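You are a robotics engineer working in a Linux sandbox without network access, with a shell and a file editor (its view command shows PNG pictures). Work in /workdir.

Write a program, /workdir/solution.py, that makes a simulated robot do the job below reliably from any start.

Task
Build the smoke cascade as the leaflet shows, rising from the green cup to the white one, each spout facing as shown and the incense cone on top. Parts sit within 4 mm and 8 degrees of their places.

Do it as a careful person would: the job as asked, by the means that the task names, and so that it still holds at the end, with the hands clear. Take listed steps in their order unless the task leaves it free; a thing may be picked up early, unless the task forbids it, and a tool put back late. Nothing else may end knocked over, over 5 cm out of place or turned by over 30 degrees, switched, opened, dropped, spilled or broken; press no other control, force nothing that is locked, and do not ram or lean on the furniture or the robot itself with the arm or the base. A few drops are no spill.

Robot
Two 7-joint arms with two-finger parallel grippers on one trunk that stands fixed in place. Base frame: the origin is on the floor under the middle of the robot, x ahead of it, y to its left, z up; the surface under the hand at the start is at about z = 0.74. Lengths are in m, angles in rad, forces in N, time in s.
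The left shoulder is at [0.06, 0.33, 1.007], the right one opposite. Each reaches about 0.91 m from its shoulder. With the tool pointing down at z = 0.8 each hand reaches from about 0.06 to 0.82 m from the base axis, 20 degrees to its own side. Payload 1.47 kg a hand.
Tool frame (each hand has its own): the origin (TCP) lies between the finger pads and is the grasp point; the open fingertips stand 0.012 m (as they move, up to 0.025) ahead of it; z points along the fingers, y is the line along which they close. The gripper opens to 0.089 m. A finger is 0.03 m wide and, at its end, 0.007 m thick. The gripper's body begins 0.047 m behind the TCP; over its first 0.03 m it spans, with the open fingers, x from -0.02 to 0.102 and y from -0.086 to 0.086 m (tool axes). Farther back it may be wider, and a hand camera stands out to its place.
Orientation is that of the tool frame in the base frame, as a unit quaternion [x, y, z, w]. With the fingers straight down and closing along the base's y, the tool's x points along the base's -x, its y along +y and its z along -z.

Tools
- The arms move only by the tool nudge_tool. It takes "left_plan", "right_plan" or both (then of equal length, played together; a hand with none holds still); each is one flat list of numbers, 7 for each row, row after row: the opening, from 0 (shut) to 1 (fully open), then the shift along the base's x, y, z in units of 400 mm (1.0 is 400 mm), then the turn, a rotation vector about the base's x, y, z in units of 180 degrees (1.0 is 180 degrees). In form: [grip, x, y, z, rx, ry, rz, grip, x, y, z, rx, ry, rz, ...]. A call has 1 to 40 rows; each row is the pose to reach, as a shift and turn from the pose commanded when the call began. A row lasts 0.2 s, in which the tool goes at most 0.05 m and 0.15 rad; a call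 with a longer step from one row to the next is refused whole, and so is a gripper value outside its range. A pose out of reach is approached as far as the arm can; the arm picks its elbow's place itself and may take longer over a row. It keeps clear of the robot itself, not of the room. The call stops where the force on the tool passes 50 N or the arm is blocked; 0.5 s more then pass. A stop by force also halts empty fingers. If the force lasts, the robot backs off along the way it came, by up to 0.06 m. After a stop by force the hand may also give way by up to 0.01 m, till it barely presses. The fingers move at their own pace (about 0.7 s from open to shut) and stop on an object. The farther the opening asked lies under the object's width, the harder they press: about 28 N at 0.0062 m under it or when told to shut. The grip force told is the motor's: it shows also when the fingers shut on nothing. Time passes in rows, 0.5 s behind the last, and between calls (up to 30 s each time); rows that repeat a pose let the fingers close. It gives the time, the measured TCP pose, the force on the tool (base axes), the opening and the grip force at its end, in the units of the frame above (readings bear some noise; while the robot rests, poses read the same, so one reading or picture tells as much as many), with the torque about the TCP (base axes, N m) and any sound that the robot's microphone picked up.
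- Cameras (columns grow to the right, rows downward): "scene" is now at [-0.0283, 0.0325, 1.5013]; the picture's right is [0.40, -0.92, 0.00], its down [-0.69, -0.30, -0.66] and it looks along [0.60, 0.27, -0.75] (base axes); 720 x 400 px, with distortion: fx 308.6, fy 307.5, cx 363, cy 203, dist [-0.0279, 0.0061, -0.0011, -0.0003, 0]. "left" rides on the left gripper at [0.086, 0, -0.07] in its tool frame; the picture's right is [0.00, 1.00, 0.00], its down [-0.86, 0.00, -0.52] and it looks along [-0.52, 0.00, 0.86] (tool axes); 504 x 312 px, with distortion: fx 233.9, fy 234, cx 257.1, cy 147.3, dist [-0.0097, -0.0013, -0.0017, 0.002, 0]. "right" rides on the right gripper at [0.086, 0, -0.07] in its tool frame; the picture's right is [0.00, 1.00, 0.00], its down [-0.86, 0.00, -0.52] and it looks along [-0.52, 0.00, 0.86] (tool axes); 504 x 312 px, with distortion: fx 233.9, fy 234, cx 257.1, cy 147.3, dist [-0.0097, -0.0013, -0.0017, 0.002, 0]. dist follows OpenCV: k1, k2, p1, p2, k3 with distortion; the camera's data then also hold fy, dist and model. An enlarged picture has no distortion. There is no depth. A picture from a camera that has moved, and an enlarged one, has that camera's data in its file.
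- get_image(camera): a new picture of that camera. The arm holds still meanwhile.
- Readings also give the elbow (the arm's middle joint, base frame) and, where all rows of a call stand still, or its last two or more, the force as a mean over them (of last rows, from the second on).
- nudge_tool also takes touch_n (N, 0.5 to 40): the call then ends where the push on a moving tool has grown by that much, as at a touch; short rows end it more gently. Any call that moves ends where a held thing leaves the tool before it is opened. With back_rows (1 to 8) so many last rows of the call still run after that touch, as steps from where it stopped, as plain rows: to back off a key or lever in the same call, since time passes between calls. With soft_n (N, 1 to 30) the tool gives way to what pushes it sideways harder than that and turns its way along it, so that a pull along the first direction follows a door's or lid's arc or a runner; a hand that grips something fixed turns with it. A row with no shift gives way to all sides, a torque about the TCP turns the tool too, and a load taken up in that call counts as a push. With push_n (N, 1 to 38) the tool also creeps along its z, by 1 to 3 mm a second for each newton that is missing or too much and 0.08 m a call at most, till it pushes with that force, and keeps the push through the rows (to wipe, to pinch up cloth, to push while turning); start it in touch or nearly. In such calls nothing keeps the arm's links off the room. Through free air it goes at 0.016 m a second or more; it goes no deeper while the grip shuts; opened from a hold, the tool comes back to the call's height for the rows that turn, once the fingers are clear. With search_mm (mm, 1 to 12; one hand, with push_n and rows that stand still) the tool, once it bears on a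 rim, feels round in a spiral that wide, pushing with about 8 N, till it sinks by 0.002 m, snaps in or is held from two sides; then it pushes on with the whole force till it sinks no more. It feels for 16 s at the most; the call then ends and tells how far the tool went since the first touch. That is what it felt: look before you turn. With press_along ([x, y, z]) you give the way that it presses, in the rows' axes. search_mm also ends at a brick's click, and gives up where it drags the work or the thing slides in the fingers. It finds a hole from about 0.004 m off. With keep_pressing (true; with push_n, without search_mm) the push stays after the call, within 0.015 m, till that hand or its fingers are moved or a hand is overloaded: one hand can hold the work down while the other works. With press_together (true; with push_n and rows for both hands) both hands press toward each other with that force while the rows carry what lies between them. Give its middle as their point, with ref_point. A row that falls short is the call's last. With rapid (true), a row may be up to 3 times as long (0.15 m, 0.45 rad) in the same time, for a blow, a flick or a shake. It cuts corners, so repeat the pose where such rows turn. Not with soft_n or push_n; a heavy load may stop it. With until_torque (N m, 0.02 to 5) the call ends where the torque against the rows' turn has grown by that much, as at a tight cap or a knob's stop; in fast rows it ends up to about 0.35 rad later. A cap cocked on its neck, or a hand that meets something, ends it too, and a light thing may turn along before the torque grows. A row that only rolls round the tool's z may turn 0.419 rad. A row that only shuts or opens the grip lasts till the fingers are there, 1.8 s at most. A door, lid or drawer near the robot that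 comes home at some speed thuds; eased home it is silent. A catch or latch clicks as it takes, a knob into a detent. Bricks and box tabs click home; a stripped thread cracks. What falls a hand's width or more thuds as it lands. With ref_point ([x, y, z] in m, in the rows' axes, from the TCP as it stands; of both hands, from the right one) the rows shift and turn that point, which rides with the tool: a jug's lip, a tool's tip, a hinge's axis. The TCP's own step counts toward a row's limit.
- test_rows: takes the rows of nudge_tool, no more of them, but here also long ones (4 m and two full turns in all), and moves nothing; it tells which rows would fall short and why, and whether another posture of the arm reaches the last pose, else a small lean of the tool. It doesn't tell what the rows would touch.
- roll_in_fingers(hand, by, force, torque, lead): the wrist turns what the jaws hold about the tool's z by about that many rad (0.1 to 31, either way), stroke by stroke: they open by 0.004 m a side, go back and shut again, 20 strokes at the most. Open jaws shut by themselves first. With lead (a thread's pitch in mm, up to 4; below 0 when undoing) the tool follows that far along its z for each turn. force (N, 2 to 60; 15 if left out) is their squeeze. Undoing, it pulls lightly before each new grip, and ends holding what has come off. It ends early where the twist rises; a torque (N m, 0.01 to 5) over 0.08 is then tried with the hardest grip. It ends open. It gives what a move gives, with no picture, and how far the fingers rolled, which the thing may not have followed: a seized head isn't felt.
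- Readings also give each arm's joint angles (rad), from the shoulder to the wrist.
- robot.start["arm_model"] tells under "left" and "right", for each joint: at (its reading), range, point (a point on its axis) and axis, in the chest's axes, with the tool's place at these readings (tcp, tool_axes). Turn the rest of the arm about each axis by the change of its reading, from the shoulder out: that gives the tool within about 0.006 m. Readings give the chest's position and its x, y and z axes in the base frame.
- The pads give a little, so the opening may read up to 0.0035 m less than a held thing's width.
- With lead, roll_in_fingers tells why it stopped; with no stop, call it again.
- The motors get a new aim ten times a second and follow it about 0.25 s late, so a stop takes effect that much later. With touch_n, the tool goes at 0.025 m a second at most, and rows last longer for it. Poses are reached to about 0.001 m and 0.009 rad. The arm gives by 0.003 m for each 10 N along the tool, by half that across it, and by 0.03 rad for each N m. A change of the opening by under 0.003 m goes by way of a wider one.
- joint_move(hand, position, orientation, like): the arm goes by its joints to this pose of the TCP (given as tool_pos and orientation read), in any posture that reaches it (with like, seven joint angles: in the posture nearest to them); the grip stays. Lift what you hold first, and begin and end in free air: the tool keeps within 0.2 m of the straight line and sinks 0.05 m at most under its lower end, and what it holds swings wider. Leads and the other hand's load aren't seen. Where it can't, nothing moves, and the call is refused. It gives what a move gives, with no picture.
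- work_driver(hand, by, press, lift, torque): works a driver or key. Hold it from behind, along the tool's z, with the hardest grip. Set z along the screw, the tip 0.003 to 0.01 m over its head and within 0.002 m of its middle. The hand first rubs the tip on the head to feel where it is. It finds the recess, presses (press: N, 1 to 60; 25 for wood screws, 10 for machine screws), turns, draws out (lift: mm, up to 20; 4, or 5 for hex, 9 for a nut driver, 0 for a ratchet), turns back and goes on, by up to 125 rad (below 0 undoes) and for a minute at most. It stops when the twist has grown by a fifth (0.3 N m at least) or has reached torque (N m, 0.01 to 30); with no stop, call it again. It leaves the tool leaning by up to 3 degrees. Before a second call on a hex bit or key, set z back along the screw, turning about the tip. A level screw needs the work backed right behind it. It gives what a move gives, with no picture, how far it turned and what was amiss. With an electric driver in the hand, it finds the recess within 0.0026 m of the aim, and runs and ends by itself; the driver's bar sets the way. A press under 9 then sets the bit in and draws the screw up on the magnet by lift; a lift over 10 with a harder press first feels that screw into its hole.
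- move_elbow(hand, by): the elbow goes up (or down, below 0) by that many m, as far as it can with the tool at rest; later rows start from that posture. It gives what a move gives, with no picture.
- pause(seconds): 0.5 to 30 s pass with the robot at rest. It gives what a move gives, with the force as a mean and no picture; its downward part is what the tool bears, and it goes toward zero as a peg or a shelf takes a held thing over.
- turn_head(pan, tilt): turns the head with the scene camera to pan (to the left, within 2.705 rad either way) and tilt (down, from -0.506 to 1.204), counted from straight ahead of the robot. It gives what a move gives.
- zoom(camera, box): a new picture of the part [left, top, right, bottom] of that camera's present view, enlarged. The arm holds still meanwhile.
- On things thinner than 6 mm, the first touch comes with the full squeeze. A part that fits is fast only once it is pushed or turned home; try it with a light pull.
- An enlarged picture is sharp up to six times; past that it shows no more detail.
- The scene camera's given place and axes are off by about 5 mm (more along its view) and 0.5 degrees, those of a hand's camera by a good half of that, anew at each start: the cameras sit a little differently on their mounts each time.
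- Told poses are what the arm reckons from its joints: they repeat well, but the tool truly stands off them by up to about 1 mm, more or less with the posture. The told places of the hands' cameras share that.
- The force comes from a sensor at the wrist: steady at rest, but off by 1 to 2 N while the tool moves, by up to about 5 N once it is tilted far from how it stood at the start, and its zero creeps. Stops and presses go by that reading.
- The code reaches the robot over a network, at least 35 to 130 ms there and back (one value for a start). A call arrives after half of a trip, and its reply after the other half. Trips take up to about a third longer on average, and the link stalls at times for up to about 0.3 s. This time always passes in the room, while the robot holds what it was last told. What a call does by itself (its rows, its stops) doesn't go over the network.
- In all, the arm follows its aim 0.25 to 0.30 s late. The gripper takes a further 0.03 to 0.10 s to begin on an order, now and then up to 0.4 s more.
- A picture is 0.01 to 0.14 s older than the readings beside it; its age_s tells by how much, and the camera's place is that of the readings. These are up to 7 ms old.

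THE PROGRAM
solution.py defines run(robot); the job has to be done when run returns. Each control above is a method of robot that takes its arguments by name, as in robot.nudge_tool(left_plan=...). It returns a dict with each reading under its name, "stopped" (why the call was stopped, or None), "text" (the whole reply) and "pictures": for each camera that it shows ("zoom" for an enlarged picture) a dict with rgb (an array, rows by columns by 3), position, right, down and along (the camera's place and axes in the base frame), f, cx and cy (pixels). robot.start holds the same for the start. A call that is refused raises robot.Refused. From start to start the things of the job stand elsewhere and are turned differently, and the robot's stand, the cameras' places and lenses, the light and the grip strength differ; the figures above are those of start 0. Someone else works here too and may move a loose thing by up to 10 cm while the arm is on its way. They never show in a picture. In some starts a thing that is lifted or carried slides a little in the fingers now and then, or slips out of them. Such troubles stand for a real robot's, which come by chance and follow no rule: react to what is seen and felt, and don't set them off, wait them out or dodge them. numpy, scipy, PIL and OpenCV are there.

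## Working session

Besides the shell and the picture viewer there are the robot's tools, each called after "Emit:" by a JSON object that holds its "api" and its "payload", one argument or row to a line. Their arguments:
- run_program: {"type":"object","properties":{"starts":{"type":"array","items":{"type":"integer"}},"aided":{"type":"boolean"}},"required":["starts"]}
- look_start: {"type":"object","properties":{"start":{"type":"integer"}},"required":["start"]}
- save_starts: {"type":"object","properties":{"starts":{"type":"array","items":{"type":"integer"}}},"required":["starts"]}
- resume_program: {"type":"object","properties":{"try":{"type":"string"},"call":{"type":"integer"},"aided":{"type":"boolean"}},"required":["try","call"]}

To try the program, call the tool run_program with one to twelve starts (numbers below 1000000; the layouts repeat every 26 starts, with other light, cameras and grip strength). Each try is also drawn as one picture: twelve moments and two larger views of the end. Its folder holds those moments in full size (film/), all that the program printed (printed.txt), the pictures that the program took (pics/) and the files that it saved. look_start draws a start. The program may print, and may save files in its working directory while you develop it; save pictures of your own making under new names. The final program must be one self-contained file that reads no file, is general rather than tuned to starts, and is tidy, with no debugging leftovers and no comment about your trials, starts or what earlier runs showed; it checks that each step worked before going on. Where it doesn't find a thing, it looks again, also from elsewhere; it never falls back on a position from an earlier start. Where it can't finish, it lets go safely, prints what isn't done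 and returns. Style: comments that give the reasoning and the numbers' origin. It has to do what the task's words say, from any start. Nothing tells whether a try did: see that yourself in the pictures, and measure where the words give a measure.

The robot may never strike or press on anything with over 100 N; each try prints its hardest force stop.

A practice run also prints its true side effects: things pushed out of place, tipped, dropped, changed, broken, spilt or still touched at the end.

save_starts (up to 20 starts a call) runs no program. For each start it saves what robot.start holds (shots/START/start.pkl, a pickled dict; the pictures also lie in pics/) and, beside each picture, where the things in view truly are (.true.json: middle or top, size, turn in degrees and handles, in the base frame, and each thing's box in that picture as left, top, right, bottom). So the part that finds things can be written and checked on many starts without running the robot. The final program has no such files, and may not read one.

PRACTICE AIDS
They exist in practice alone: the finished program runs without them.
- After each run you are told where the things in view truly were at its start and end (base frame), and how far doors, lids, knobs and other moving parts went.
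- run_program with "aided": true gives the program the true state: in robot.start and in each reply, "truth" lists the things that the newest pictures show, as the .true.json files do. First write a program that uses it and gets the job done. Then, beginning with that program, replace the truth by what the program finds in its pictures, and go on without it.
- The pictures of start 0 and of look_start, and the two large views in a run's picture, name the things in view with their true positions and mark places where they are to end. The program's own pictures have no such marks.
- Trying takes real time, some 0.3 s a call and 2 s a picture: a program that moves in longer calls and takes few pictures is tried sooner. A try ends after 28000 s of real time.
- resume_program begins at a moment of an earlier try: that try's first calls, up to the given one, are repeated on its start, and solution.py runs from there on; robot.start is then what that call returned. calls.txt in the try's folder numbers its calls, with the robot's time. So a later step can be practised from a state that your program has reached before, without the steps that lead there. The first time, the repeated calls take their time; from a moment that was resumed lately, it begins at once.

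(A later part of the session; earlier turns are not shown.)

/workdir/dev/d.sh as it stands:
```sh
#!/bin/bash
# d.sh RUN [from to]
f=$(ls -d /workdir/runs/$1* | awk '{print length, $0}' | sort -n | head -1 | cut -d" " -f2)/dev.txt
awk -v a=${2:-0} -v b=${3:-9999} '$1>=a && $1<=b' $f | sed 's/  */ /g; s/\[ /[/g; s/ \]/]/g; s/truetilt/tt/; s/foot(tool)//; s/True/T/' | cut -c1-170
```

Emit:
{"api": "run_program", "payload": {
  "starts": [33,38,42,48],
  "aided": true
}}

```text
start 33: the program ran to its end; ended at 2067 s after 1004 calls; force stops 0; side effects: none; picture: runs/035_start33/film.png
truly, at the start (base frame, m): black basin middle [0.566, 0.049, 0.753], turned 107.0 degrees; shortest stem middle [0.644, 0.259, 0.773], turned -120.0 degrees; green spouted cup middle [0.617, -0.211, 0.756], turned -166.0 degrees; short stem middle [0.69, 0.339, 0.785], turned -120.0 degrees; yellow spouted cup middle [0.508, 0.3, 0.756], turned 0.0 degrees; long stem middle [0.621, 0.219, 0.797], turned -120.0 degrees; blue spouted cup middle [0.758, -0.261, 0.756], turned -9.0 degrees; longest stem middle [0.667, 0.299, 0.809], turned -120.0 degrees; white spouted cup middle [0.551, 0.453, 0.756], turned -126.0 degrees; brass cone collar middle [0.505, -0.14, 0.753], turned 9.0 degrees; incense cone middle [0.711, -0.015, 0.758], turned 49.0 degrees; raw paste bar middle [0.405, 0.895, 0.746], turned -90.0 degrees; raw paste bar middle [0.452, 0.895, 0.746], turned -90.0 degrees
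truly, at the end (base frame, m): black basin middle [0.566, 0.049, 0.753], turned 107.0 degrees; shortest stem middle [0.682, 0.159, 0.765], turned 60.0 degrees; green spouted cup middle [0.686, -0.201, 0.756], turned -22.0 degrees; short stem middle [0.601, -0.202, 0.777], turned -150.0 degrees; yellow spouted cup middle [0.68, -0.075, 0.756], turned 98.0 degrees; long stem middle [0.561, 0.359, 0.789], turned -180.0 degrees; blue spouted cup middle [0.485, 0.202, 0.756], turned 37.0 degrees; longest stem middle [0.521, 0.28, 0.801], turned 0.0 degrees; white spouted cup middle [0.56, -0.114, 0.756], turned 97.0 degrees; brass cone collar middle [0.48, -0.16, 0.753], turned -8.0 degrees; incense cone middle [0.571, 0.031, 0.756], turned 32.0 degrees
[1301s] Trying again: the fingers shut to 49.3 mm and missed the blue cup.
[1449s] Trying again: the fingers shut to 55.4 mm and missed the green cup.
[1638s] Trying again: the incense cone is not to be seen.
[1816s] Trying again: no hold on the incense cone is free and in reach.
[1858s] Trying again: no hold on the incense cone is free and in reach.
[1960s] Trying again: no hold on the incense cone is free and in reach.
[2059s] Stopped: no hold on the incense cone is free and in reach.
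[2067s] Not fitted: shortest stem, green cup, short stem, yellow cup, long stem, blue cup, longest stem, white cup, co

start 38: the program ran to its end; ended at 1236 s after 631 calls; force stops 0; side effects: none; picture: runs/035_start38/film.png
truly, at the start (base frame, m): black basin middle [0.554, 0.107, 0.753], turned -150.0 degrees; shortest stem middle [0.673, 0.326, 0.773], turned -87.0 degrees; green spouted cup middle [0.638, -0.225, 0.756], turned -13.0 degrees; short stem middle [0.669, 0.418, 0.785], turned -87.0 degrees; yellow spouted cup middle [0.542, 0.342, 0.756], turned 75.0 degrees; long stem middle [0.675, 0.28, 0.797], turned -87.0 degrees; blue spouted cup middle [0.543, -0.294, 0.756], turned -128.0 degrees; longest stem middle [0.671, 0.372, 0.809], turned -87.0 degrees; white spouted cup middle [0.502, 0.461, 0.756], turned 50.0 degrees; brass cone collar middle [0.509, -0.167, 0.753], turned 0.0 degrees; incense cone middle [0.707, -0.037, 0.758], turned 84.0 degrees; stem holder middle [0.672, 0.349, 0.752], turned -87.0 degrees; leaflet middle [0.844, 0.216, 0.873], turned -89.0 degrees
truly, at the end (base frame, m): black basin middle [0.554, 0.107, 0.753], turned -150.0 degrees; shortest stem middle [0.507, 0.1, 0.773], turned -61.0 degrees; green spouted cup middle [0.504, 0.106, 0.803], turned 117.0 degrees; short stem middle [0.545, 0.122, 0.785], turned -150.0 degrees; yellow spouted cup middle [0.54, 0.119, 0.827], turned -150.0 degrees; long stem middle [0.567, 0.085, 0.797], turned 120.0 degrees; blue spouted cup middle [0.565, 0.09, 0.851], turned 120.0 degrees; longest stem middle [0.605, 0.107, 0.809], turned 121.0 degrees; white spouted cup middle [0.6, 0.103, 0.875], turned -150.0 degrees; brass cone collar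 middle [0.606, 0.107, 0.89], turned -175.0 degrees; incense cone middle [0.606, 0.107, 0.916], turned 114.0 degrees
[490s] Trying again: the blue cup has slipped out of the fingers.
[1236s] The smoke cascade is built.

start 42: the program ran to its end; ended at 892 s after 467 calls; force stops 0; side effects: none; picture: runs/035_start42/film.png
truly, at the start (base frame, m): black basin middle [0.503, 0.448, 0.753], turned -34.0 degrees; shortest stem middle [0.378, 0.659, 0.773], turned -47.0 degrees; green spouted cup middle [0.658, 0.103, 0.756], turned -71.0 degrees; short stem middle [0.315, 0.726, 0.785], turned -47.0 degrees; yellow spouted cup middle [0.364, 0.352, 0.756], turned 57.0 degrees; long stem middle [0.409, 0.625, 0.797], turned -47.0 degrees; blue spouted cup middle [0.656, 0.342, 0.756], turned -63.0 degrees; longest stem middle [0.346, 0.692, 0.809], turned -47.0 degrees; white spouted cup middle [0.246, 0.659, 0.756], turned 97.0 degrees; brass cone collar middle [0.704, 0.176, 0.753], turned 45.0 degrees; incense cone middle [0.543, 0.234, 0.758], turned 168.0 degrees; stem holder middle [0.362, 0.675, 0.752], turned -47.0 degrees
truly, at the end (base frame, m): black basin middle [0.501, 0.449, 0.753], turned -37.0 degrees; shortest stem middle [0.525, 0.408, 0.773], turned -37.0 degrees; green spouted cup middle [0.521, 0.403, 0.803], turned -127.0 degrees; short stem middle [0.49, 0.434, 0.785], turned 52.0 degrees; yellow spouted cup middle [0.443, 0.273, 0.756], turned -67.0 degrees; long stem middle [0.602, 0.119, 0.789], turned 0.0 degrees; blue spouted cup middle [0.554, 0.425, 0.764], turned -53.0 degrees; longest stem middle [0.346, 0.692, 0.809], turned -47.0 degrees; white spouted cup middle [0.246, 0.659, 0.756],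 turned 97.0 degrees; brass cone collar middle [0.704, 0.176, 0.753], turned 45.0 degrees; incense cone middle [0.543, 0.234, 0.758], turned 168.0 degrees; stem holder middle [0.362, 0.675, 0.752], turned -47.0 degrees
[248s] Trying again: the short stem has slipped out of the fingers.
[877s] Trying again: no way is free for the left arm.
[877s] Trying again: no way is free for the left arm.
[877s] Trying again: no way is free for the left arm.
[877s] Trying again: no way is free for the left arm.
[877s] Trying again: no way is free for the left arm.
[877s] Trying again: no way is free for the left arm.
[877s] Trying again: no way is free for the left arm.
[877s] Stopped: no way is free for the left arm.
[892s] Not fitted: yellow cup, long stem, blue cup, longest stem, white cup, collar, incense cone.

start 48: the program ran to its end; ended at 565 s after 287 calls; force stops 0; side effects: none; picture: runs/035_start48/film.png
truly, at the start (base frame, m): black basin middle [0.563, -0.119, 0.753], turned -69.0 degrees; shortest stem middle [0.655, 0.221, 0.773], turned -87.0 degrees; green spouted cup middle [0.386, -0.089, 0.756], turned 97.0 degrees; short stem middle [0.65, 0.312, 0.785], turned -87.0 degrees; yellow spouted cup middle [0.487, 0.418, 0.756], turned -136.0 degrees; long stem middle [0.657, 0.175, 0.797], turned -87.0 degrees; blue spouted cup middle [0.509, -0.285, 0.756], turned -116.0 degrees; longest stem middle [0.653, 0.266, 0.809], turned -87.0 degrees; white spouted cup middle [0.442, 0.205, 0.756], turned -178.0 degrees; brass cone collar middle [0.664, -0.348, 0.753], turned -99.0 degrees; incense cone middle [0.717, -0.32, 0.758], turned -82.0 degrees; raw paste bar middle [0.449, 0.845, 0.746], turned -90.0 degrees; wooden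 punch middle [0.545, 0.845, 0.756], turned -90.0 degrees; raw paste bar middle [0.496, 0.845, 0.746], turned -90.0 degrees; raw paste bar middle [0.402, 0.845, 0.746], turned -90.0 degrees; wooden punch middle [0.593, 0.845, 0.756], turned -90.0 degrees
truly, at the end (base frame, m): black basin middle [0.563, -0.119, 0.753], turned -69.0 degrees; shortest stem middle [0.562, -0.167, 0.773], turned 21.0 degrees; green spouted cup middle [0.556, -0.169, 0.803], turned -159.0 degrees; short stem middle [0.62, 0.269, 0.746], turned 32.0 degrees; yellow spouted cup middle [0.487, 0.418, 0.756], turned -136.0 degrees; long stem middle [0.657, 0.175, 0.797], turned -87.0 degrees; blue spouted cup middle [0.509, -0.285, 0.756], turned -116.0 degrees; longest stem middle [0.402, 0.001, 0.801], turned -150.0 degrees; white spouted cup middle [0.442, 0.205, 0.756], turned -178.0 degrees; brass cone collar middle [0.664, -0.348, 0.753], turned -99.0 degrees; incense cone middle [0.717, -0.32, 0.758], turned -82.0 degrees
[443s] Trying again: the short stem has slipped out of the fingers.
[481s] Trying again: no hold on the short stem is free and in reach.
[496s] Trying again: no hold on the short stem is free and in reach.
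[511s] Trying again: no hold on the short stem is free and in reach.
[526s] Trying again: no hold on the short stem is free and in reach.
[542s] Trying again: no hold on the short stem is free and in reach.
[557s] Stopped: no hold on the short stem is free and in reach.
[565s] Not fitted: short stem, yellow cup, long stem, blue cup, longest stem, white cup, collar, incense cone.
```

```bash
cd /workdir/dev; ls; wc -l src/*.py; cat mk.sh; ./d.sh 035_start42 800 900 | head -150
```

```text
all0.png
all1.png
all2.png
base.py
basin_fit.pkl
c1.py
c2.py
c3.py
c4.py
d.sh
e.sh
ed.py
empty.py
fit_basin.py
fit_fing.py
fit_parts.py
fit_parts2.py
fitlib.py
g1.py
g2.py
g3.py
g4.py
g5.py
geo.py
hist.py
lib.py
mk.sh
mot0.py
p1.py
p2.py
p3.py
q.py
q1.py
q2.py
q3.py
q4.py
reg.py
reg2.py
reg3.py
reg4.py
replay.py
sheet.py
show.py
show2.py
slides.py
src
src_b
src_c
src_old
stats.py
t1.py
t2.py
t3.py
t4.py
t5.py
t6.py
v.png
v2.png
x1.py
x2.py
x3.py
x4.py
x5.py
x6.py
x7.py
x8.py
z_data.py
z_dev.py
   228 src/a_geo.py
   111 src/b_models.py
   220 src/c_vision.py
   268 src/d_arm.py
   524 src/e_bench.py
   682 src/f_job.py
  2033 total
#!/bin/bash
cd /workdir/dev
if [ "$1" = final ]; then cat src/[a-y]_*.py > ../solution.py; else cat src/[a-y]_*.py z_dev.py $1 > ../solution.py; fi
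python3 -m py_compile ../solution.py && wc -l ../solution.py
 802.4 #429 v117 track long stem T m0.76 sh0.82 d[0. -0.6] 0.2 err [-0.6 -0.2 0.] 1.2 tt 0
 806.8 #431 lower 25.0 left -0.2 F[0.2, 0.3, -0.3] side[-0.1 -0.7]
 818.3 #437 lower 30.0 left 10.3 F[0.3, 0.4, 0.0] touch side[0.7 0.1]
 821.2 #439 PLAN blue cup NONE 10.8s
 821.2 #439 PLAN yellow cup left c-9.7 w63 tilt0 post[176.8 -0.3] -> [440. 280.] tilt0 lean0 9.9s
 841.3 #443 v118 track yellow cup T m0.76 sh1.00 d[-0.1 0.8] -1.0 err [-1.7 -0.1 0.2] 0.2 tt 0
 845.6 #445 lower 25.0 left -0.2 F[-0.2, 0.0, -0.3] side[-0.8 1.1]
 855.9 #451 lower 30.0 left 10.2 F[0.0, 0.4, -0.3] touch side[0.3 0.5]
 858.7 #453 PLAN blue cup left c0.3 w62 tilt-6 post[204.2 -0.5] -> [640. 240.] tilt-6 lean0 5.9s
 870.6 #458 v119 track blue cup T m0.75 sh1.00 d[0.3 0.1] 0.0 err [-0.7 1.3 2.6] 0.4 tt 0
 874.3 #460 lower 25.0 left -0.2 F[0.2, 0.2, -0.3] side[-0.1 0.5]
 877.0 #462 PRINT Trying again: no way is free for the left arm.
 877.0 #462 STATE
 877.0 #462 PRINT Trying again: no way is free for the left arm.
 877.0 #462 STATE
 877.0 #462 PRINT Trying again: no way is free for the left arm.
 877.0 #462 STATE
 877.0 #462 PRINT Trying again: no way is free for the left arm.
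 877.0 #462 STATE
 877.0 #462 PRINT Trying again: no way is free for the left arm.
 877.0 #462 STATE
 877.0 #462 PRINT Trying again: no way is free for the left arm.
 877.0 #462 STATE
 877.0 #462 PRINT Trying again: no way is free for the left arm.
 877.0 #462 STATE
 877.0 #462 PRINT Stopped: no way is free for the left arm.
 884.5 #463 lower 100.0 left 72.6 F[0.0, 0.5, -0.1] touch side[-0.1 0.4]
 891.6 #467 PRINT Not fitted: yellow cup, long stem, blue cup, longest stem, white cup, collar, incense cone.
 891.6 #467 real 981
```

```bash
cd /workdir/dev; cat src/f_job.py | sed -n 1,350p
```

```text
# ---------------------------------------------------------------- the job

CLEAR = 0.015       # the gap kept on the way, beyond each thing's doubt
ABOVE = 0.04        # the height kept on the way: more than that of a loose part, known or not
HOVER = 0.045       # the height over a grasp from which a part is looked at

# Patches (ahead, left, half depth, half width) that cover the table round the basin. The head's
# camera enlarges each about four times, which shows the cone some 20 pixels wide.
TILES = [(x, y, 0.16, 0.28) for x in (-0.13, 0.15) for y in (-0.25, 0.25)]

# The part is at pose start, the tool takes it at start @ hold with the fingers width apart, and
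# place is where on the table it is put down again (None if it goes to its goal).
Plan = collections.namedtuple("Plan", "cost arm start hold width place")
NO_PLAN = Plan(np.inf, *[None] * 5)


class Builder:
    def __init__(self, robot):
        self.robot, self.bench = robot, Bench()
        self.troubles = Trouble, robot.Refused
        self.arms = [Arm(robot, side) for side in ("left", "right")]
        self.arm = None             # the arm at work; the other one rests
        self.spots = []             # places that are known to be on the table
        self.hemmed_in = None       # a part that has to be got out before the building goes on
        self.shaken = False         # whether a mishap may have upset the cascade

    def load(self):
        return self.arm and self.arm.load

    # ------------------------------------------------------------ getting about

    def route(self, arm, end):
        """The poses by way of which the arm and its load get to the end, clear of all things."""
        cloud = self.bench.cloud()

        def fits(T, room):
            return arm.posture(T)[0] > 0.005 and (arm.room(T, cloud) > room).all()

        def free(A, B, room):
            return all(fits(T, room) for T in arm.line(A, B, 0.012, 0.12)[::-1])

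        def exits(E):
            """Open places next to one end of the way, and the cost of the detour. On the way
            out the hand comes no nearer to things than it is; straight up it may skim by."""
            inward = unit((arm.shoulder - E[:3, 3]) * [1, 1, 0])
            aside = np.cross(UP, inward)
            sides = 0 * UP, 0.06 * inward, 0.14 * inward, 0.07 * aside, -0.07 * aside
            near, low = np.minimum(arm.room(E, cloud) - MM, (CLEAR, ABOVE))
            for up, side in itertools.product((0, 0.025, 0.05, 0.08, 0.12, 0.17, 0.23), sides):
                T, room = shifted(E, UP * up + side), (near if side.any() else min(near, 0), low)
                if fits(T, (CLEAR, ABOVE)) and free(E, T, room):
                    yield T, up + 1.5 * norm(side)

        if apart(arm.aim, end)[0] < 0.03 and free(arm.aim, end, (3 * MM, 3 * MM)):
            return []
        pairs = itertools.product(exits(arm.aim), exits(end))
        for (A, _), (B, _) in sorted(pairs, key=lambda pair: pair[0][1] + pair[1][1]):
            if free(A, B, (CLEAR, ABOVE)):
                return [A, B]
        arm.failed.append((end, 10))
        raise Trouble(f"no way is free for the {arm.side} arm")

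    def go(self, arm, end):
        for T in self.route(arm, end) + [end]:
            if (apart(T, arm.aim) > (0.5 * MM, 0.3 * DEG)).any():
                arm.move(T)

    def park(self):
        if self.arm:
            self.go(self.arm, self.arm.rest)
            self.arm = None

    def use(self, arm, afresh=False):
        """Makes this the arm at work. One whose first joint nears its stop starts afresh."""
        if afresh or self.arm is not arm or abs(arm.reading("joint angles")[0]) > 2.2:
            if self.load():         # it is only drawn in and lifted, so as to stay over the table
                out = (arm.aim[:3, 3] - arm.shoulder) * [1, 1, 0]
                point = arm.shoulder + unit(out) * min(norm(out), 0.5) + UP * 0.06
                self.go(arm, tool_at(point, yaw_of(arm.aim @ DOWN)))
            else:
                self.park()
            self.arm = arm
            arm.ready()

    def travel(self, arm, T):
        self.use(arm)
        self.go(arm, T)

    # ------------------------------------------------------------ looking

    def scene_views(self, centre, patches):
        """Pictures from the head of patches of the table, given as in TILES."""
        self.park()
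        camera, bearing = self.robot.start["pictures"]["scene"], np.arctan2(centre[1], centre[0])
        # The head is 0.76 m above the table.
        self.robot.turn_head(pan=float(bearing), tilt=float(np.arctan2(0.76, norm(centre[:2]))))
        T = camera_pose(self.robot.get_image(camera="scene")["pictures"]["scene"])
        views = []
        for x, y, dx, dy in patches:
            corners = grid((x - dx, x + dx), (y - dy, y + dy), (0, ABOVE))
            box = box_round(camera, T, apply(upright(*centre[:2], TABLE, bearing), corners))
            picture = self.robot.zoom(camera="scene", box=box)["pictures"]["zoom"]
            views.append(View(picture, camera_pose(picture)))
        return views

    def hand_views(self, point, radius, ignore=()):
        """Pictures of what lies within radius of a point, as many as are asked for, each from
        a side at least 30 degrees from the others. Near and easily reached views come first."""
        options, taken = [], []
        arms, yaws = [self.arm] if self.load() else self.arms, np.arange(16) * np.pi / 8
        for arm, yaw, tilt, far in itertools.product(arms, yaws, (0, 0.3, -0.3), (0, 0.08, 0.16)):
            # The point is put above the picture's middle, since the fingers show below it, and
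            # farther off than a held stem reaches.
            T, sight = tool_at((0, 0, 0), yaw, tilt), np.array([0, -0.15, 1])
            T = shifted(T, point - apply(T @ MOUNT, sight * (0.17 + radius + far)))
            if arm.reaches(T, spare=0.025) and not arm.failures_near(T):
                effort = apart(T, arm.aim)[0] + 0.1 * arm.roll_to(T) + 0.3 * (arm is not self.arm)
                options.append((effort + 0.5 * abs(tilt) + 4 * far, arm, T))
        for _, arm, T in sorted(options, key=first):
            eye = apply(T, MOUNT[:3, 3])
            if (all(unit(eye - point) @ other < 0.85 for other in taken)
                    and (arm.room(T, self.bench.cloud()) > (CLEAR + 0.005, ABOVE + 0.02)).all()
                    and not blocked(eye, point, self.bench.cloud(ignore))):
                taken.append(unit(eye - point))
                self.travel(arm, T)
                yield arm.look(ball(point, radius))

    def inspect(self, thing):
        """A close look at a standing thing, from a second side if need be; False if it isn't
        seen. Rough neighbours that show in the picture are brought up to date too."""
        bench = self.bench
        point, radius = thing.middle(), thing.radius + 0.025 + thing.doubt
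        if thing is bench.leaflet:  # it is too big for a picture, so its nearer corner is taken
            corners, radius = apply(thing.pose, [(0.02, 0.14, 0.04), (0.02, -0.14, 0.04)]), 0.16
            point = min(corners, key=lambda p: min(norm(p - arm.shoulder) for arm in self.arms))
        need = GOOD if thing.on or thing in (bench.basin, bench.leaflet) else SURE
        for view in itertools.islice(self.hand_views(point, radius, bench.family(thing)), 2):
            if bench.track(view, thing, need):
                for other in bench.known([thing]):
                    whole = view.shows(apply(other.pose, other.corners)).all()
                    if whole and other.is_rough() and not other.on:
                        bench.track(view, other, SURE)
                return True
        return False

    def examine(self, part):
        """Close looks from two sides at a part that may lie any way, and on anything."""
        bench, views = self.bench, []
        for view in itertools.islice(self.hand_views(part.middle(), part.radius + 0.03, [part]), 2):
            views.append(view)
            for base in bench.known(bench.parts + [bench.leaflet]):
                if norm((part.middle() - base.middle())[:2]) < 0.12:
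                    bench.track(view, base, SURE)
        return len(views) == 2 and bench.pin_down(views, part)

    def sight(self, thing, point, patch, reach):
        """Looks for a big thing with the head: at a point, then to either side of it."""
        centres = (apply(upright(0, 0, 0, turn), point) for turn in (0, 0.5, -0.5))
        return any(self.bench.find(self.scene_views(centre, [patch]), thing, centre, reach)
                   for centre in centres)

    def search_for(self, thing, fallen):
        """Looks round the place where a thing last was, then over the whole table with the head,
        then with a hand, patch by patch. What seems to be it is checked from close by."""
        bench = self.bench
        centre = np.r_[bench.basin.middle()[:2], TABLE]
        last = centre if thing.last is None else np.r_[thing.last[:2], TABLE]
        thing.on, thing.doubt = None, ROUGH

        def found(views, spot, reach):
            return (bench.find(views, thing, spot, reach, fallen)
                    and (self.examine(thing) if fallen else self.inspect(thing)))

        def found_near(spot, sides):
            views = self.hand_views(spot, 0.13 + thing.radius / 2, bench.things)
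            return any(found([view], spot, 0.2) for view in itertools.islice(views, sides))

        # A thing is pushed aside by 0.1 m at most, and a fallen one seldom bounces farther.
        if found_near(last, 3):
            return
        if not self.load() and found(self.scene_views(centre, TILES), centre, 0.6):
            return
        spots = level_grid(0.6, 0.2) + centre
        spots = spots[bench.on_table(spots) & (norm(spots - centre) < 0.55)]
        if not any(found_near(spot, 1) for spot in sorted(spots, key=lambda p: norm(p - last))):
            raise Trouble(f"the {thing.name} is not to be seen")

    def relocate(self, thing):
        """For a thing that may not be where it was thought to be."""
        if thing.on:                # its carrier may have been moved
            self.relocate(thing.base())
        elif thing in self.bench.parts and thing.origin is not None:
            known = thing.pose
            for seat in thing.seats_near(thing.last, 0.03):
                thing.pose = seat
                if self.examine(thing):
                    return
            thing.pose = known
        if thing.pose is None or not (stands(thing.pose) and self.inspect(thing)):
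            self.search_for(thing, fallen=thing in self.bench.parts)

    def audit(self):
        """Looks at the cascade from two sides, and closely at a part that doesn't show there;
        one that has left it is to be fitted anew. Dark stems in the dark basin show badly from
        afar, but a stem is either vouched for by its cup or looked at when that is fitted."""
        bench, self.shaken = self.bench, False
        cascade = bench.family(bench.basin)
        top = max(thing.top()[2] for thing in cascade)
        views = self.hand_views(np.r_[bench.basin.middle()[:2], (top + TABLE) / 2], 0.12, cascade)
        views = list(itertools.islice((v for v in views if bench.track(v, bench.basin)), 2))
        if not views:
            raise Trouble("the cascade is not to be seen")
        for part in bench.fitted():
            if part.base() is not bench.basin or not (
                    part.is_stem or bench.in_place(views, part) or self.inspect(part)):
                print(f"The {part.name} is no longer seen in its place.")
                part.on, part.doubt = None, ROUGH

    def stand_by(self, arm):
        """Measures the mount of an arm's camera, and takes the arm to its rest."""
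        calibrated = arm.calibrate()
        arm.rise(max(0, arm.rest[2, 3] - arm.aim[2, 3]))
        arm.move(arm.rest)
        if not (calibrated or arm.calibrate()):     # there the fingers have another background
            print(f"The {arm.side} camera's mount could not be measured; its told place is used.")

    def survey(self):
        """Finds all things from the head, and those that the hands must keep clear of closely."""
        self.park()
        bench = self.bench = Bench()
        # The head starts out turned to the work, and that lies within the arms' reach.
        ahead = apply(upright(0, 0, TABLE, self.robot.start["head pan, tilt"][0]), (0.6, 0, 0))
        if not self.sight(bench.basin, ahead, (0.1, 0, 0.35, 0.45), 0.4):
            raise Trouble("the basin is not to be seen")
        centre, holder = bench.basin.middle(), bench.holder
        if not self.sight(bench.leaflet, centre, (0.15, 0, 0.35, 0.4), 0.5):
            print("The leaflet's stand is not to be seen, so it can't be kept clear of.")
        tiles = self.scene_views(centre, TILES)
        stems_known = bench.find(tiles, holder, centre, 0.55)
        if stems_known:
            stems = apply(holder.pose, holder.skin) + UP * 0.05
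            stems_known = bench.sort_stems(max(tiles, key=lambda view: view.shows(stems).sum()))
        for part in bench.parts:
            if not part.is_stem:
                bench.find(tiles, part, centre, 0.6)
        self.spots = [thing.middle() for thing in bench.known([bench.leaflet])]
        self.relocate(bench.basin)
        if bench.leaflet.is_rough():
            self.inspect(bench.leaflet)
        if holder.is_rough() or not stems_known:
            self.relocate(holder)
        if not stems_known:
            views = self.hand_views(holder.middle() + UP * 0.04, 0.13, bench.family(holder))
            if not any(bench.sort_stems(view) for view in itertools.islice(views, 3)):
                print("The stems are hard to tell apart; each is looked at again when it is taken.")
        for part in bench.parts:
            if part.pose is None:   # only the stems are tall enough to hide a part from the head
                part.last = holder.middle()
                with contextlib.suppress(Trouble):      # it is sought again when its turn comes
                    self.search_for(part, fallen=False)

    # ------------------------------------------------------------ choosing a hold

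    def rate(self, arm, T, width, rise, watched, cloud):
        """The cost of having the tool at T, and rise above it; infinite where that can't be.
        It grows with a stretched arm, a wrist near its stop or far to turn, less than 3 mm of
        room, a hidden view of the watched point, and what has failed before."""
        if not (arm.reaches(T) and arm.reaches(shifted(T, UP * rise))):
            return np.inf
        room = np.inf
        for up in (0, rise / 2, rise):
            near, height = hand_gap(shifted(T, UP * up), width, width + 2 * PLAY, cloud)
            room = min(room, near)
            if room < 0 or height < MM:
                return np.inf
        reach, roll = arm.posture(T)
        hidden = blocked(apply(T, MOUNT[:3, 3]) + UP * rise, watched, cloud)
        return (3 * max(0, 1 - reach / 0.05) + 6 * max(0, abs(roll) - 2.1) ** 2
                + 0.1 * arm.roll_to(T) + 5 * max(0, 1 - room / (3 * MM))
                + 4 * hidden + arm.failures_near(T))

    def best_spin(self, arm, part, place, hold, cloud, at_goal):
        """Of the part's equivalent poses at a place, the best for this hold: (cost, pose)."""
        rise = part.entry + 0.02 if at_goal else HOVER
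        watched = apply(place, UP * (part.entry + 2 * MM)) if at_goal else part.top(place)
        poses = (place @ spin for spin in part.spins())
        return min(((self.rate(arm, T @ hold, part.width, rise, watched, cloud), T) for T in poses),
                   key=first)

    def plan_move(self, part, source, target, to_goal):
        """The best plan that takes a standing part from source to target."""
        cloud, best = self.bench.cloud([part]), NO_PLAN
        # No piece of the hand stands out by more than 0.25 m.
        clouds = [cloud[norm((cloud[:, :3] - T[:3, 3])[:, :2]) < 0.25] for T in (source, target)]
        for (cost, hold), arm in itertools.product(part.holds, self.arms):
            cost += 0.5 * (arm is not self.arm)
            if cost < best.cost:
                here, start = self.best_spin(arm, part, source, hold, clouds[0], False)
                cost += here
            if cost < best.cost:
                there, end = self.best_spin(arm, part, target, hold, clouds[1], to_goal)
                plan = Plan(cost + there, arm, start, hold, part.width, None if to_goal else end)
                best = min(best, plan, key=first)
        return best

    def free_spots(self, part):
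        """Places on the table with room for a part and a finger, first those that suit both
        arms. The table is convex, so all between two known spots is on it."""
        cloud, room = self.bench.cloud([part])[::5, :2], max(part.radius, 0.03) + 0.025
        spots = {tuple(np.round((a + (b - a) * t)[:2] / 0.04) * 0.04)
                 for a in self.spots for b in self.spots for t in (0, 0.25, 0.5)}
        spots = [spot for spot in map(np.array, spots) if norm(cloud - spot).min() > room]
        return sorted(spots, key=lambda p: max(norm(p - arm.shoulder[:2]) for arm in self.arms))

    def plan(self, part):
        """For a standing part. Where no good hold serves all the way, it gets a stopover on
        the table from which another one does; the second grasp costs 4."""
        best = self.plan_move(part, part.pose, part.goal(), True)
        if best.cost > 8:
            for spot, yaw in itertools.product(self.free_spots(part)[:4], part.yaws):
                stopover = upright(*spot, TABLE, yaw)
                rest = 4 + self.plan_move(part, stopover, part.goal(), True).cost
                if rest < best.cost:
                    plan = self.plan_move(part, part.pose, stopover, False)
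                    best = min(best, plan._replace(cost=plan.cost + rest), key=first)
        return best

    def best_place(self, arm, part, hold, width, T, spots, cloud):
        """Where on the table to put a part that leans as at pose T: (cost, pose). One that
        will still lie has its top toward the robot, since it is next taken from there."""
        best = np.inf, None
        for (rank, spot), turn in itertools.product(enumerate(spots), np.arange(12) * np.pi / 6):
            place = upright(0, 0, 0, turn) @ T
            place = part.laid(shifted(place, np.r_[spot, 0] - part.middle(place)))
            cost = 0.1 * rank + 3 * (place[:2, 2] @ unit(spot) + 1) * (lean_of(place) > 1)
            if cost < best[0]:
                cost += self.rate(arm, place @ hold, width, HOVER, part.top(place), cloud)
                best = min(best, (cost, place), key=first)
        return best

    def plan_turn(self, part):
        """For a part that has fallen or is in the way: a hold, and a free place to put it down
        standing, or nearer to that."""
        cloud, spots, best = self.bench.cloud([part]), self.free_spots(part)[:12], NO_PLAN
        turns = sorted(part.turns(), key=first)
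        for (cost, start, hold, width, end), arm in itertools.product(turns, self.arms):
            if cost < best.cost:
                cost += self.rate(arm, start @ hold, width, HOVER, part.middle(), cloud)
```

```bash
cd /workdir/dev; cat src/f_job.py | sed -n 350,690p
```

```text
                cost += self.rate(arm, start @ hold, width, HOVER, part.middle(), cloud)
            if cost < best.cost:
                there, place = self.best_place(arm, part, hold, width, end, spots, cloud)
                best = min(best, Plan(cost + there, arm, start, hold, width, place), key=first)
        return best

    # ------------------------------------------------------------ handling

    def last_look(self, arm, part, start):
        """Whether the part under the hand is as the plan has it, to 6 mm and 0.15 rad."""
        bench, part.pose = self.bench, start
        if stands(start):
            view = arm.look(ball(part.top() - UP * 0.012, 0.045))
            seen = bench.track(view, part)
            if seen:
                part.pose = bench.faced(view, part, part.pose, otherwise=part.pose)
        else:       # two pictures have placed it better than this slanting one could
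            view = arm.look(ball(part.top(), part.radius + 0.02))
            seen = bench.settle(view, part, start, 4 * MM, 0.05)[1] > 0.3
        if not seen:
            part.doubt = ROUGH
        return (seen and norm(part.top() - part.top(start)) < 6 * MM
                and apart(start, part.pose)[1] < 0.15)

    def pick(self, part, plan):
        """Takes a part up; False if a last look shows that it needs a new plan."""
        _, arm, start, hold, width, _ = plan
        if abs(arm.opening - width - 2 * PLAY) > MM:
            arm.open_to(width + 2 * PLAY)
        self.travel(arm, shifted(start @ hold, UP * HOVER))
        if not self.last_look(arm, part, start):
            if part.is_rough():     # next time, a hold with another view is preferred
                arm.failed.append((start @ hold, 1))
            return False
        # How far the hand may stop short, how far under the part's width the fingers are sent,
        # and how far over it they may stop.
        if stands(start):
            short, under, over = 1.5 * MM, SQUEEZE, 2.5 * MM
        else:       # the fingertips go down to the table, and the part may settle between them
            short, under, over = 4 * MM, 20 * MM, 6 * MM
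        grasp = part.pose @ hold
        arm.move(shifted(grasp, UP * 0.025))
        left = arm.lower(0.025, force=4)    # twice what the force reading is off by in motion
        if left > short:
            arm.failed.append((grasp, 10))
            raise Trouble(f"the hand met something on its way down to the {part.name}")
        arm.open_to(max(width - under, 0))
        if not arm.squeezes() or arm.width() > width + over:
            shut = arm.width()
            arm.failed.append((grasp, 10))
            arm.open_to(width + 2 * PLAY)
            raise Trouble(f"the fingers shut to {shut / MM:.1f} mm and missed the {part.name}")
        arm.load, arm.grip = part, inv(shifted(grasp, UP * left)) @ part.pose
        part.origin = part.pose if stands(start) else None
        part.pose = part.on = None
        arm.rise(0.028, step=0.008)         # slowly, out of a hole that is 20 mm deep at most
        return True

    def check_grip(self, arm, view, margin):
        """Measures how the part lies between the pads. They leave it free to slide in their
        own plane and to turn about the closing line. A big change is believed only if it
        matches better by margin, for one edge of a stem's dark end can pass for the other."""
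        part, expected = arm.load, arm.held()
        if not arm.squeezes():
            raise Trouble(f"the {part.name} has slipped out of the fingers")
        shots, is_cup = [(view, part.mesh, view.hand[:-1])], part in self.bench.cups
        # At the middle of the contact: y along the closing line, z downward in the pads' plane.
        frame = arm.aim @ pose((0, 0, fingertip(part.width) - 7 * MM))
        _, closing, along, point = frame[:3].T
        frame = turned(frame, swing(along, np.cross(closing, np.cross(closing, UP))), point)

        # One picture can hardly tell a part that sits lower from one that sits farther away.
        # It is gravity that makes parts slide, so the fit is much freer down than across.
        def slid(T, up=1.8 * MM, down=6 * MM, turn=0.04, step=0.6 * MM):
            shifts = grid((-step, 0, step), [0], np.arange(-up, down + step / 2, step))
            shifts = shifts @ frame[:3, :3].T
            turns = np.linspace(-turn, turn, 2 * int(turn * part.height / step / 2 + 1) + 1)
            T = best_of(shots, [turned(T, closing * a, point) for a in turns], shifts, step)
            if is_cup:      # a slanting pad may miss a scallop, and the cup turns
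                poses = [T @ upright(0, 0, 0, a * turn) for a in np.linspace(-0.8, 0.8, 9)]
                T = best_of(shots, poses, shifts, step)
            return T

        starts = expected, slid(expected), slid(slid(expected, 0.015, 0.015, 0.2, 1.5 * MM))
        spin = 3 if is_cup else 0.5 if part.is_stem else 0
        slack = np.array([0.06 * MM, 0.1 * MM, 2 * MM, 0.1 * DEG, 2 * DEG, spin * DEG])
        fits = [fit(shots, start, frame, slack, expected) for start in starts]
        scores = np.array([match(view, part.mesh, T, view.hand[:-1])[0] for T in fits])
        if max(scores) < GOOD:
            raise Trouble(f"the {part.name} is not to be seen between the fingers")
        T = fits[np.argmax(scores - margin * np.array([0, 0.25, 1]))]
        arm.grip, view.hand[-1] = inv(arm.aim) @ T, (part.mesh, T)

    def approach(self, arm):
        """Brings the load over its place, a little aside where it would hide what it is to
        enter; returns the turn about the part's axis that was chosen."""
        part, cloud = arm.load, self.bench.cloud()
        cost, T = self.best_spin(arm, part, part.goal(), inv(arm.grip), cloud, True)
        tool, options = T @ inv(arm.grip), []
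        mouth = apply(part.goal(), circle(5, part.entry / MM, 4) * MM)
        back = unit(tool[:3, 0] * [-1, -1, 0])
        for up, aside in itertools.product((12, 20, 30, 45, 60), (0, 12, 25, 40)):      # mm
            over = shifted(tool, UP * (part.entry + up * MM) + back * aside * MM)
            if arm.reaches(over) and (not aside or arm.room(over, cloud)[0] > 4 * MM):
                seen = in_sight(apply(over, MOUNT[:3, 3]), mouth, [(part.mesh, over @ arm.grip)])
                options.append((up + aside + 30 * (~seen).sum(), over))
        if cost == np.inf or not options:
            raise Trouble(f"the {part.name} can't be put in place as it is held")
        self.travel(arm, min(options, key=first)[1])
        return inv(part.goal()) @ T

    def aim_at_place(self, arm):
        """Looks at the load and at what it is to enter in one picture, so that the camera's own
        error drops out; after a change of over 5 mm or 3 degrees it lines up and looks anew.
        Returns the pose that the load is to have, or None if the cascade has come apart."""
        part, looked_round = arm.load, False
        for _ in range(6):
            spin = self.approach(arm)
            mouth, before = apply(part.goal(), UP * part.entry), arm.held()
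            view = arm.look(np.vstack([ball(mouth, 0.032), apply(before, part.corners * 1.2)]))
            self.check_grip(arm, view, margin=0.2)
            if not (self.bench.track(view, part.support) or looked_round):
                self.relocate(part.support)
                looked_round = True
                if self.next_part() is not part:
                    return None
            elif (norm(apply(part.goal(), UP * part.entry) - mouth) < 5 * MM
                  and apart(before, arm.held())[1] < 0.06):
                return part.goal() @ spin
        raise Trouble(f"the {part.name} can't be lined up with its place")

    def insert(self, arm):
        """Fits the load to its support and lets go. It is home when it meets resistance at the
        right height; after any other end the hand backs off and looks again."""
        part, taken = arm.load, arm.grip
        # Heights are known to 2.5 mm, and a part that is three quarters in can't miss.
        short = max(2.5 * MM, part.entry / 4)
        # A picture is least sure along its line of sight, so further tries feel along that,
        # in steps that the 1.8 mm wide bevel of a hole's mouth bridges.
        for offset in (0, 0, 2, -2, 3.5, -3.5):
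            place = self.aim_at_place(arm)
            if place is None:
                return
            home = shifted(place @ inv(arm.grip), unit(arm.aim[:3, 0] * [1, 1, 0]) * offset * MM)
            for up in (0.008, 0.002):
                arm.move(shifted(home, UP * (part.entry + up)), step=0.015)
            zero = arm.force()
            if -2.5 * MM < arm.ease(home[2, 3], zero) < short and self.seated(arm, short):
                self.release(arm, place)
                self.check_place(arm, part)
                return
            if arm.ease(max(home[2, 3] + part.entry, arm.measured()[2, 3]) + 0.003, zero) > MM:
                self.release(arm, arm.held())
                raise Trouble(f"the {part.name} sticks")
            arm.grip = taken        # lest a wrong fit of the grip be handed on
        raise Trouble(f"the {part.name} does not go home")

    def seated(self, arm, short):
        """Whether the load, still held, stands straight and at most short too high, which a
        picture tells to 1.5 mm. A part that gives way between the pads lets the hand sink too."""
        part, grip = arm.load, arm.grip
        arm.rise(arm.measured()[2, 3] - arm.aim[2, 3])      # this takes the push off
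        view = arm.look(apply(arm.held(), part.corners * 1.3))
        view.hand.insert(0, (part.support.mesh, part.support.pose))
        self.check_grip(arm, view, margin=0.25)             # less of the part shows now
        off, arm.grip = inv(part.goal()) @ arm.held(), grip
        return lean_of(off) < 8 * DEG and abs(off[2, 3]) < short + 1.5 * MM

    def check_place(self, arm, part):
        """A part counts as fitted once a picture shows it in its place, out of the hand."""
        bench, view = self.bench, arm.look(ball(part.top() - UP * 0.012, 0.045))
        bench.track(view, bench.basin if part in bench.cups else part.support)
        part.pose = part.goal()
        if not (bench.track(view, part) and part.at_goal()):
            raise Trouble(f"the {part.name} is not seen in its place")
        part.pose, part.on = part.goal(), part.support

    def release(self, arm, T):
        """Lets go of the load, which is at pose T, and goes straight up."""
        part, arm.load = arm.load, None
        self.bench.set(part, T, MM)
        arm.open_to(arm.width() + 2 * PLAY)
        arm.rise(HOVER, step=0.012)

    def set_down(self, arm, place):
        """Puts the load on the table by touch, since it may have slid in the fingers."""
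        part = arm.load
        self.travel(arm, shifted(place @ inv(arm.grip), UP * 0.02))
        arm.lower(0.03, force=3)
        if lean_of(place) < (part.rights + 5) * DEG:
            place = upright(*place[:2, 3], TABLE, yaw_of(place))
        self.release(arm, place)
        part.doubt = ROUGH          # a look will show how it has come to rest

    def put_away(self, arm):
        """Puts the load down on a free spot, standing if it hangs about upright."""
        part, T = arm.load, arm.held()
        if lean_of(T) < 25 * DEG:
            T = upright(0, 0, 0, yaw_of(T))
        spots, cloud = self.free_spots(part), self.bench.cloud()
        _, place = self.best_place(arm, part, inv(arm.grip), arm.width(), T, spots, cloud)
        if place is None:
            raise Trouble(f"there is no room to put the {part.name} down")
        self.set_down(arm, place)

    # ------------------------------------------------------------ step by step

    def next_part(self):
        missing = (part for part in self.bench.parts if part.on is not part.support)
        return self.hemmed_in or next(missing, None)

    def carry_out(self, part, plan):
        if plan is NO_PLAN:
            raise Trouble(f"no hold on the {part.name} is free and in reach")
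        if self.pick(part, plan):
            if part is self.hemmed_in:
                self.hemmed_in = None
            if plan.place is not None:
                self.set_down(plan.arm, plan.place)

    def fetch(self, part):
        """Takes a part up for fitting, or else stands it up, or else makes room round it."""
        bench, fitted = self.bench, self.bench.fitted()
        # The open fingers and their linkage reach 0.09 m to either side.
        neighbours = sorted(bench.known([part]), key=lambda other: other.distance(part.middle()))
        neighbours = [other for other in neighbours if other.distance(part.middle()) < 0.09]
        for other in neighbours:
            if other.is_rough():
                look = self.inspect if stands(other.pose) else self.examine
                look(other.base())
        plan = self.plan(part) if stands(part.pose) and not self.hemmed_in else NO_PLAN
        if plan is NO_PLAN:
            plan = self.plan_turn(part)
        for other in neighbours:
            if plan is NO_PLAN and other in bench.parts:
                other = fitted[-1] if other in fitted else other    # the cascade is undone in turn
                plan = self.plan_turn(other)
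                if plan is not NO_PLAN:
                    self.hemmed_in, part = part, other
        self.carry_out(part, plan)

    def advance(self, part):
        """Does the next thing for a part, by where it is now."""
        parts, fitted = self.bench.parts, self.bench.fitted()
        if self.load() is part and lean_of(self.arm.held()) < 25 * DEG:
            self.insert(self.arm)
        elif self.load():
            self.put_away(self.arm)
        elif part.pose is None or part.is_rough():
            self.relocate(part)
        elif part.at_goal():
            part.pose, part.on = part.goal(), part.support
        elif self.shaken and fitted and stands(part.pose):
            self.audit()
        elif fitted and parts.index(fitted[-1]) > parts.index(part):    # keep the leaflet's order
            self.carry_out(fitted[-1], self.plan_turn(fitted[-1]))
        else:
            self.fetch(part)

    def recover(self, part, again):
        """After a step that failed. A part that is still held gets one more try, with the
        arm in a fresh posture, and after that a new hold."""
        arm = self.arm
        if not self.load():
            part.doubt = ROUGH
        elif not arm.squeezes():
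            arm.load = None
        else:
            self.use(arm, afresh=True)
            if again:
                self.put_away(arm)

    def build(self):
        """A part takes two or three steps, so 150 of them, and eight failures with one part,
        leave ample room for mishaps."""
        failures, failed = collections.Counter(), False
        for _ in range(150):
            part = self.next_part()
            try:
                if failed:
                    failed = False
                    self.recover(part, again=failures[part] > 1)
                self.advance(part)
            except self.troubles as trouble:
                failures[part] += 1
                failed = self.shaken = True
                if failures[part] == 8:
                    raise
                print(f"Trying again: {trouble}.")
            if self.next_part() is None:
                self.persist(self.audit)
            if self.next_part() is None:
                return
        raise Trouble("it takes too many steps")

    def persist(self, step, *args):
        """Gives a step three tries; the arms keep away from poses where they have failed."""
        for _ in range(2):
            try:
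                return step(*args)
            except self.troubles as trouble:
                print(f"Trying again: {trouble}.")
        return step(*args)

    def wind_up(self):
        """Leaves the hands empty and clear of the work."""
        arm = self.arm
        if self.load() and arm.squeezes():
            with contextlib.suppress(*self.troubles):
                self.put_away(arm)
        if self.load() and arm.squeezes():      # then it goes onto whatever is under it
            for _ in range(4):
                if arm.lower(0.1, force=3) > 3 * MM:
                    break
            self.release(arm, arm.held())
        self.park()


def run(robot):
    builder = Builder(robot)
    try:
        for arm in builder.arms:
            builder.persist(builder.stand_by, arm)
        builder.persist(builder.survey)
        builder.build()
    except Exception as error:      # whatever it is, the hands are still to be emptied
        print(f"Stopped: {error}.")
    try:
        builder.persist(builder.wind_up)
    except builder.troubles as trouble:
        print(f"The arm is not parked: {trouble}.")
    missing = [part.name for part in builder.bench.parts if part.on is not part.support]
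    print(f"Not fitted: {', '.join(missing)}." if missing else "The smoke cascade is built.")
```

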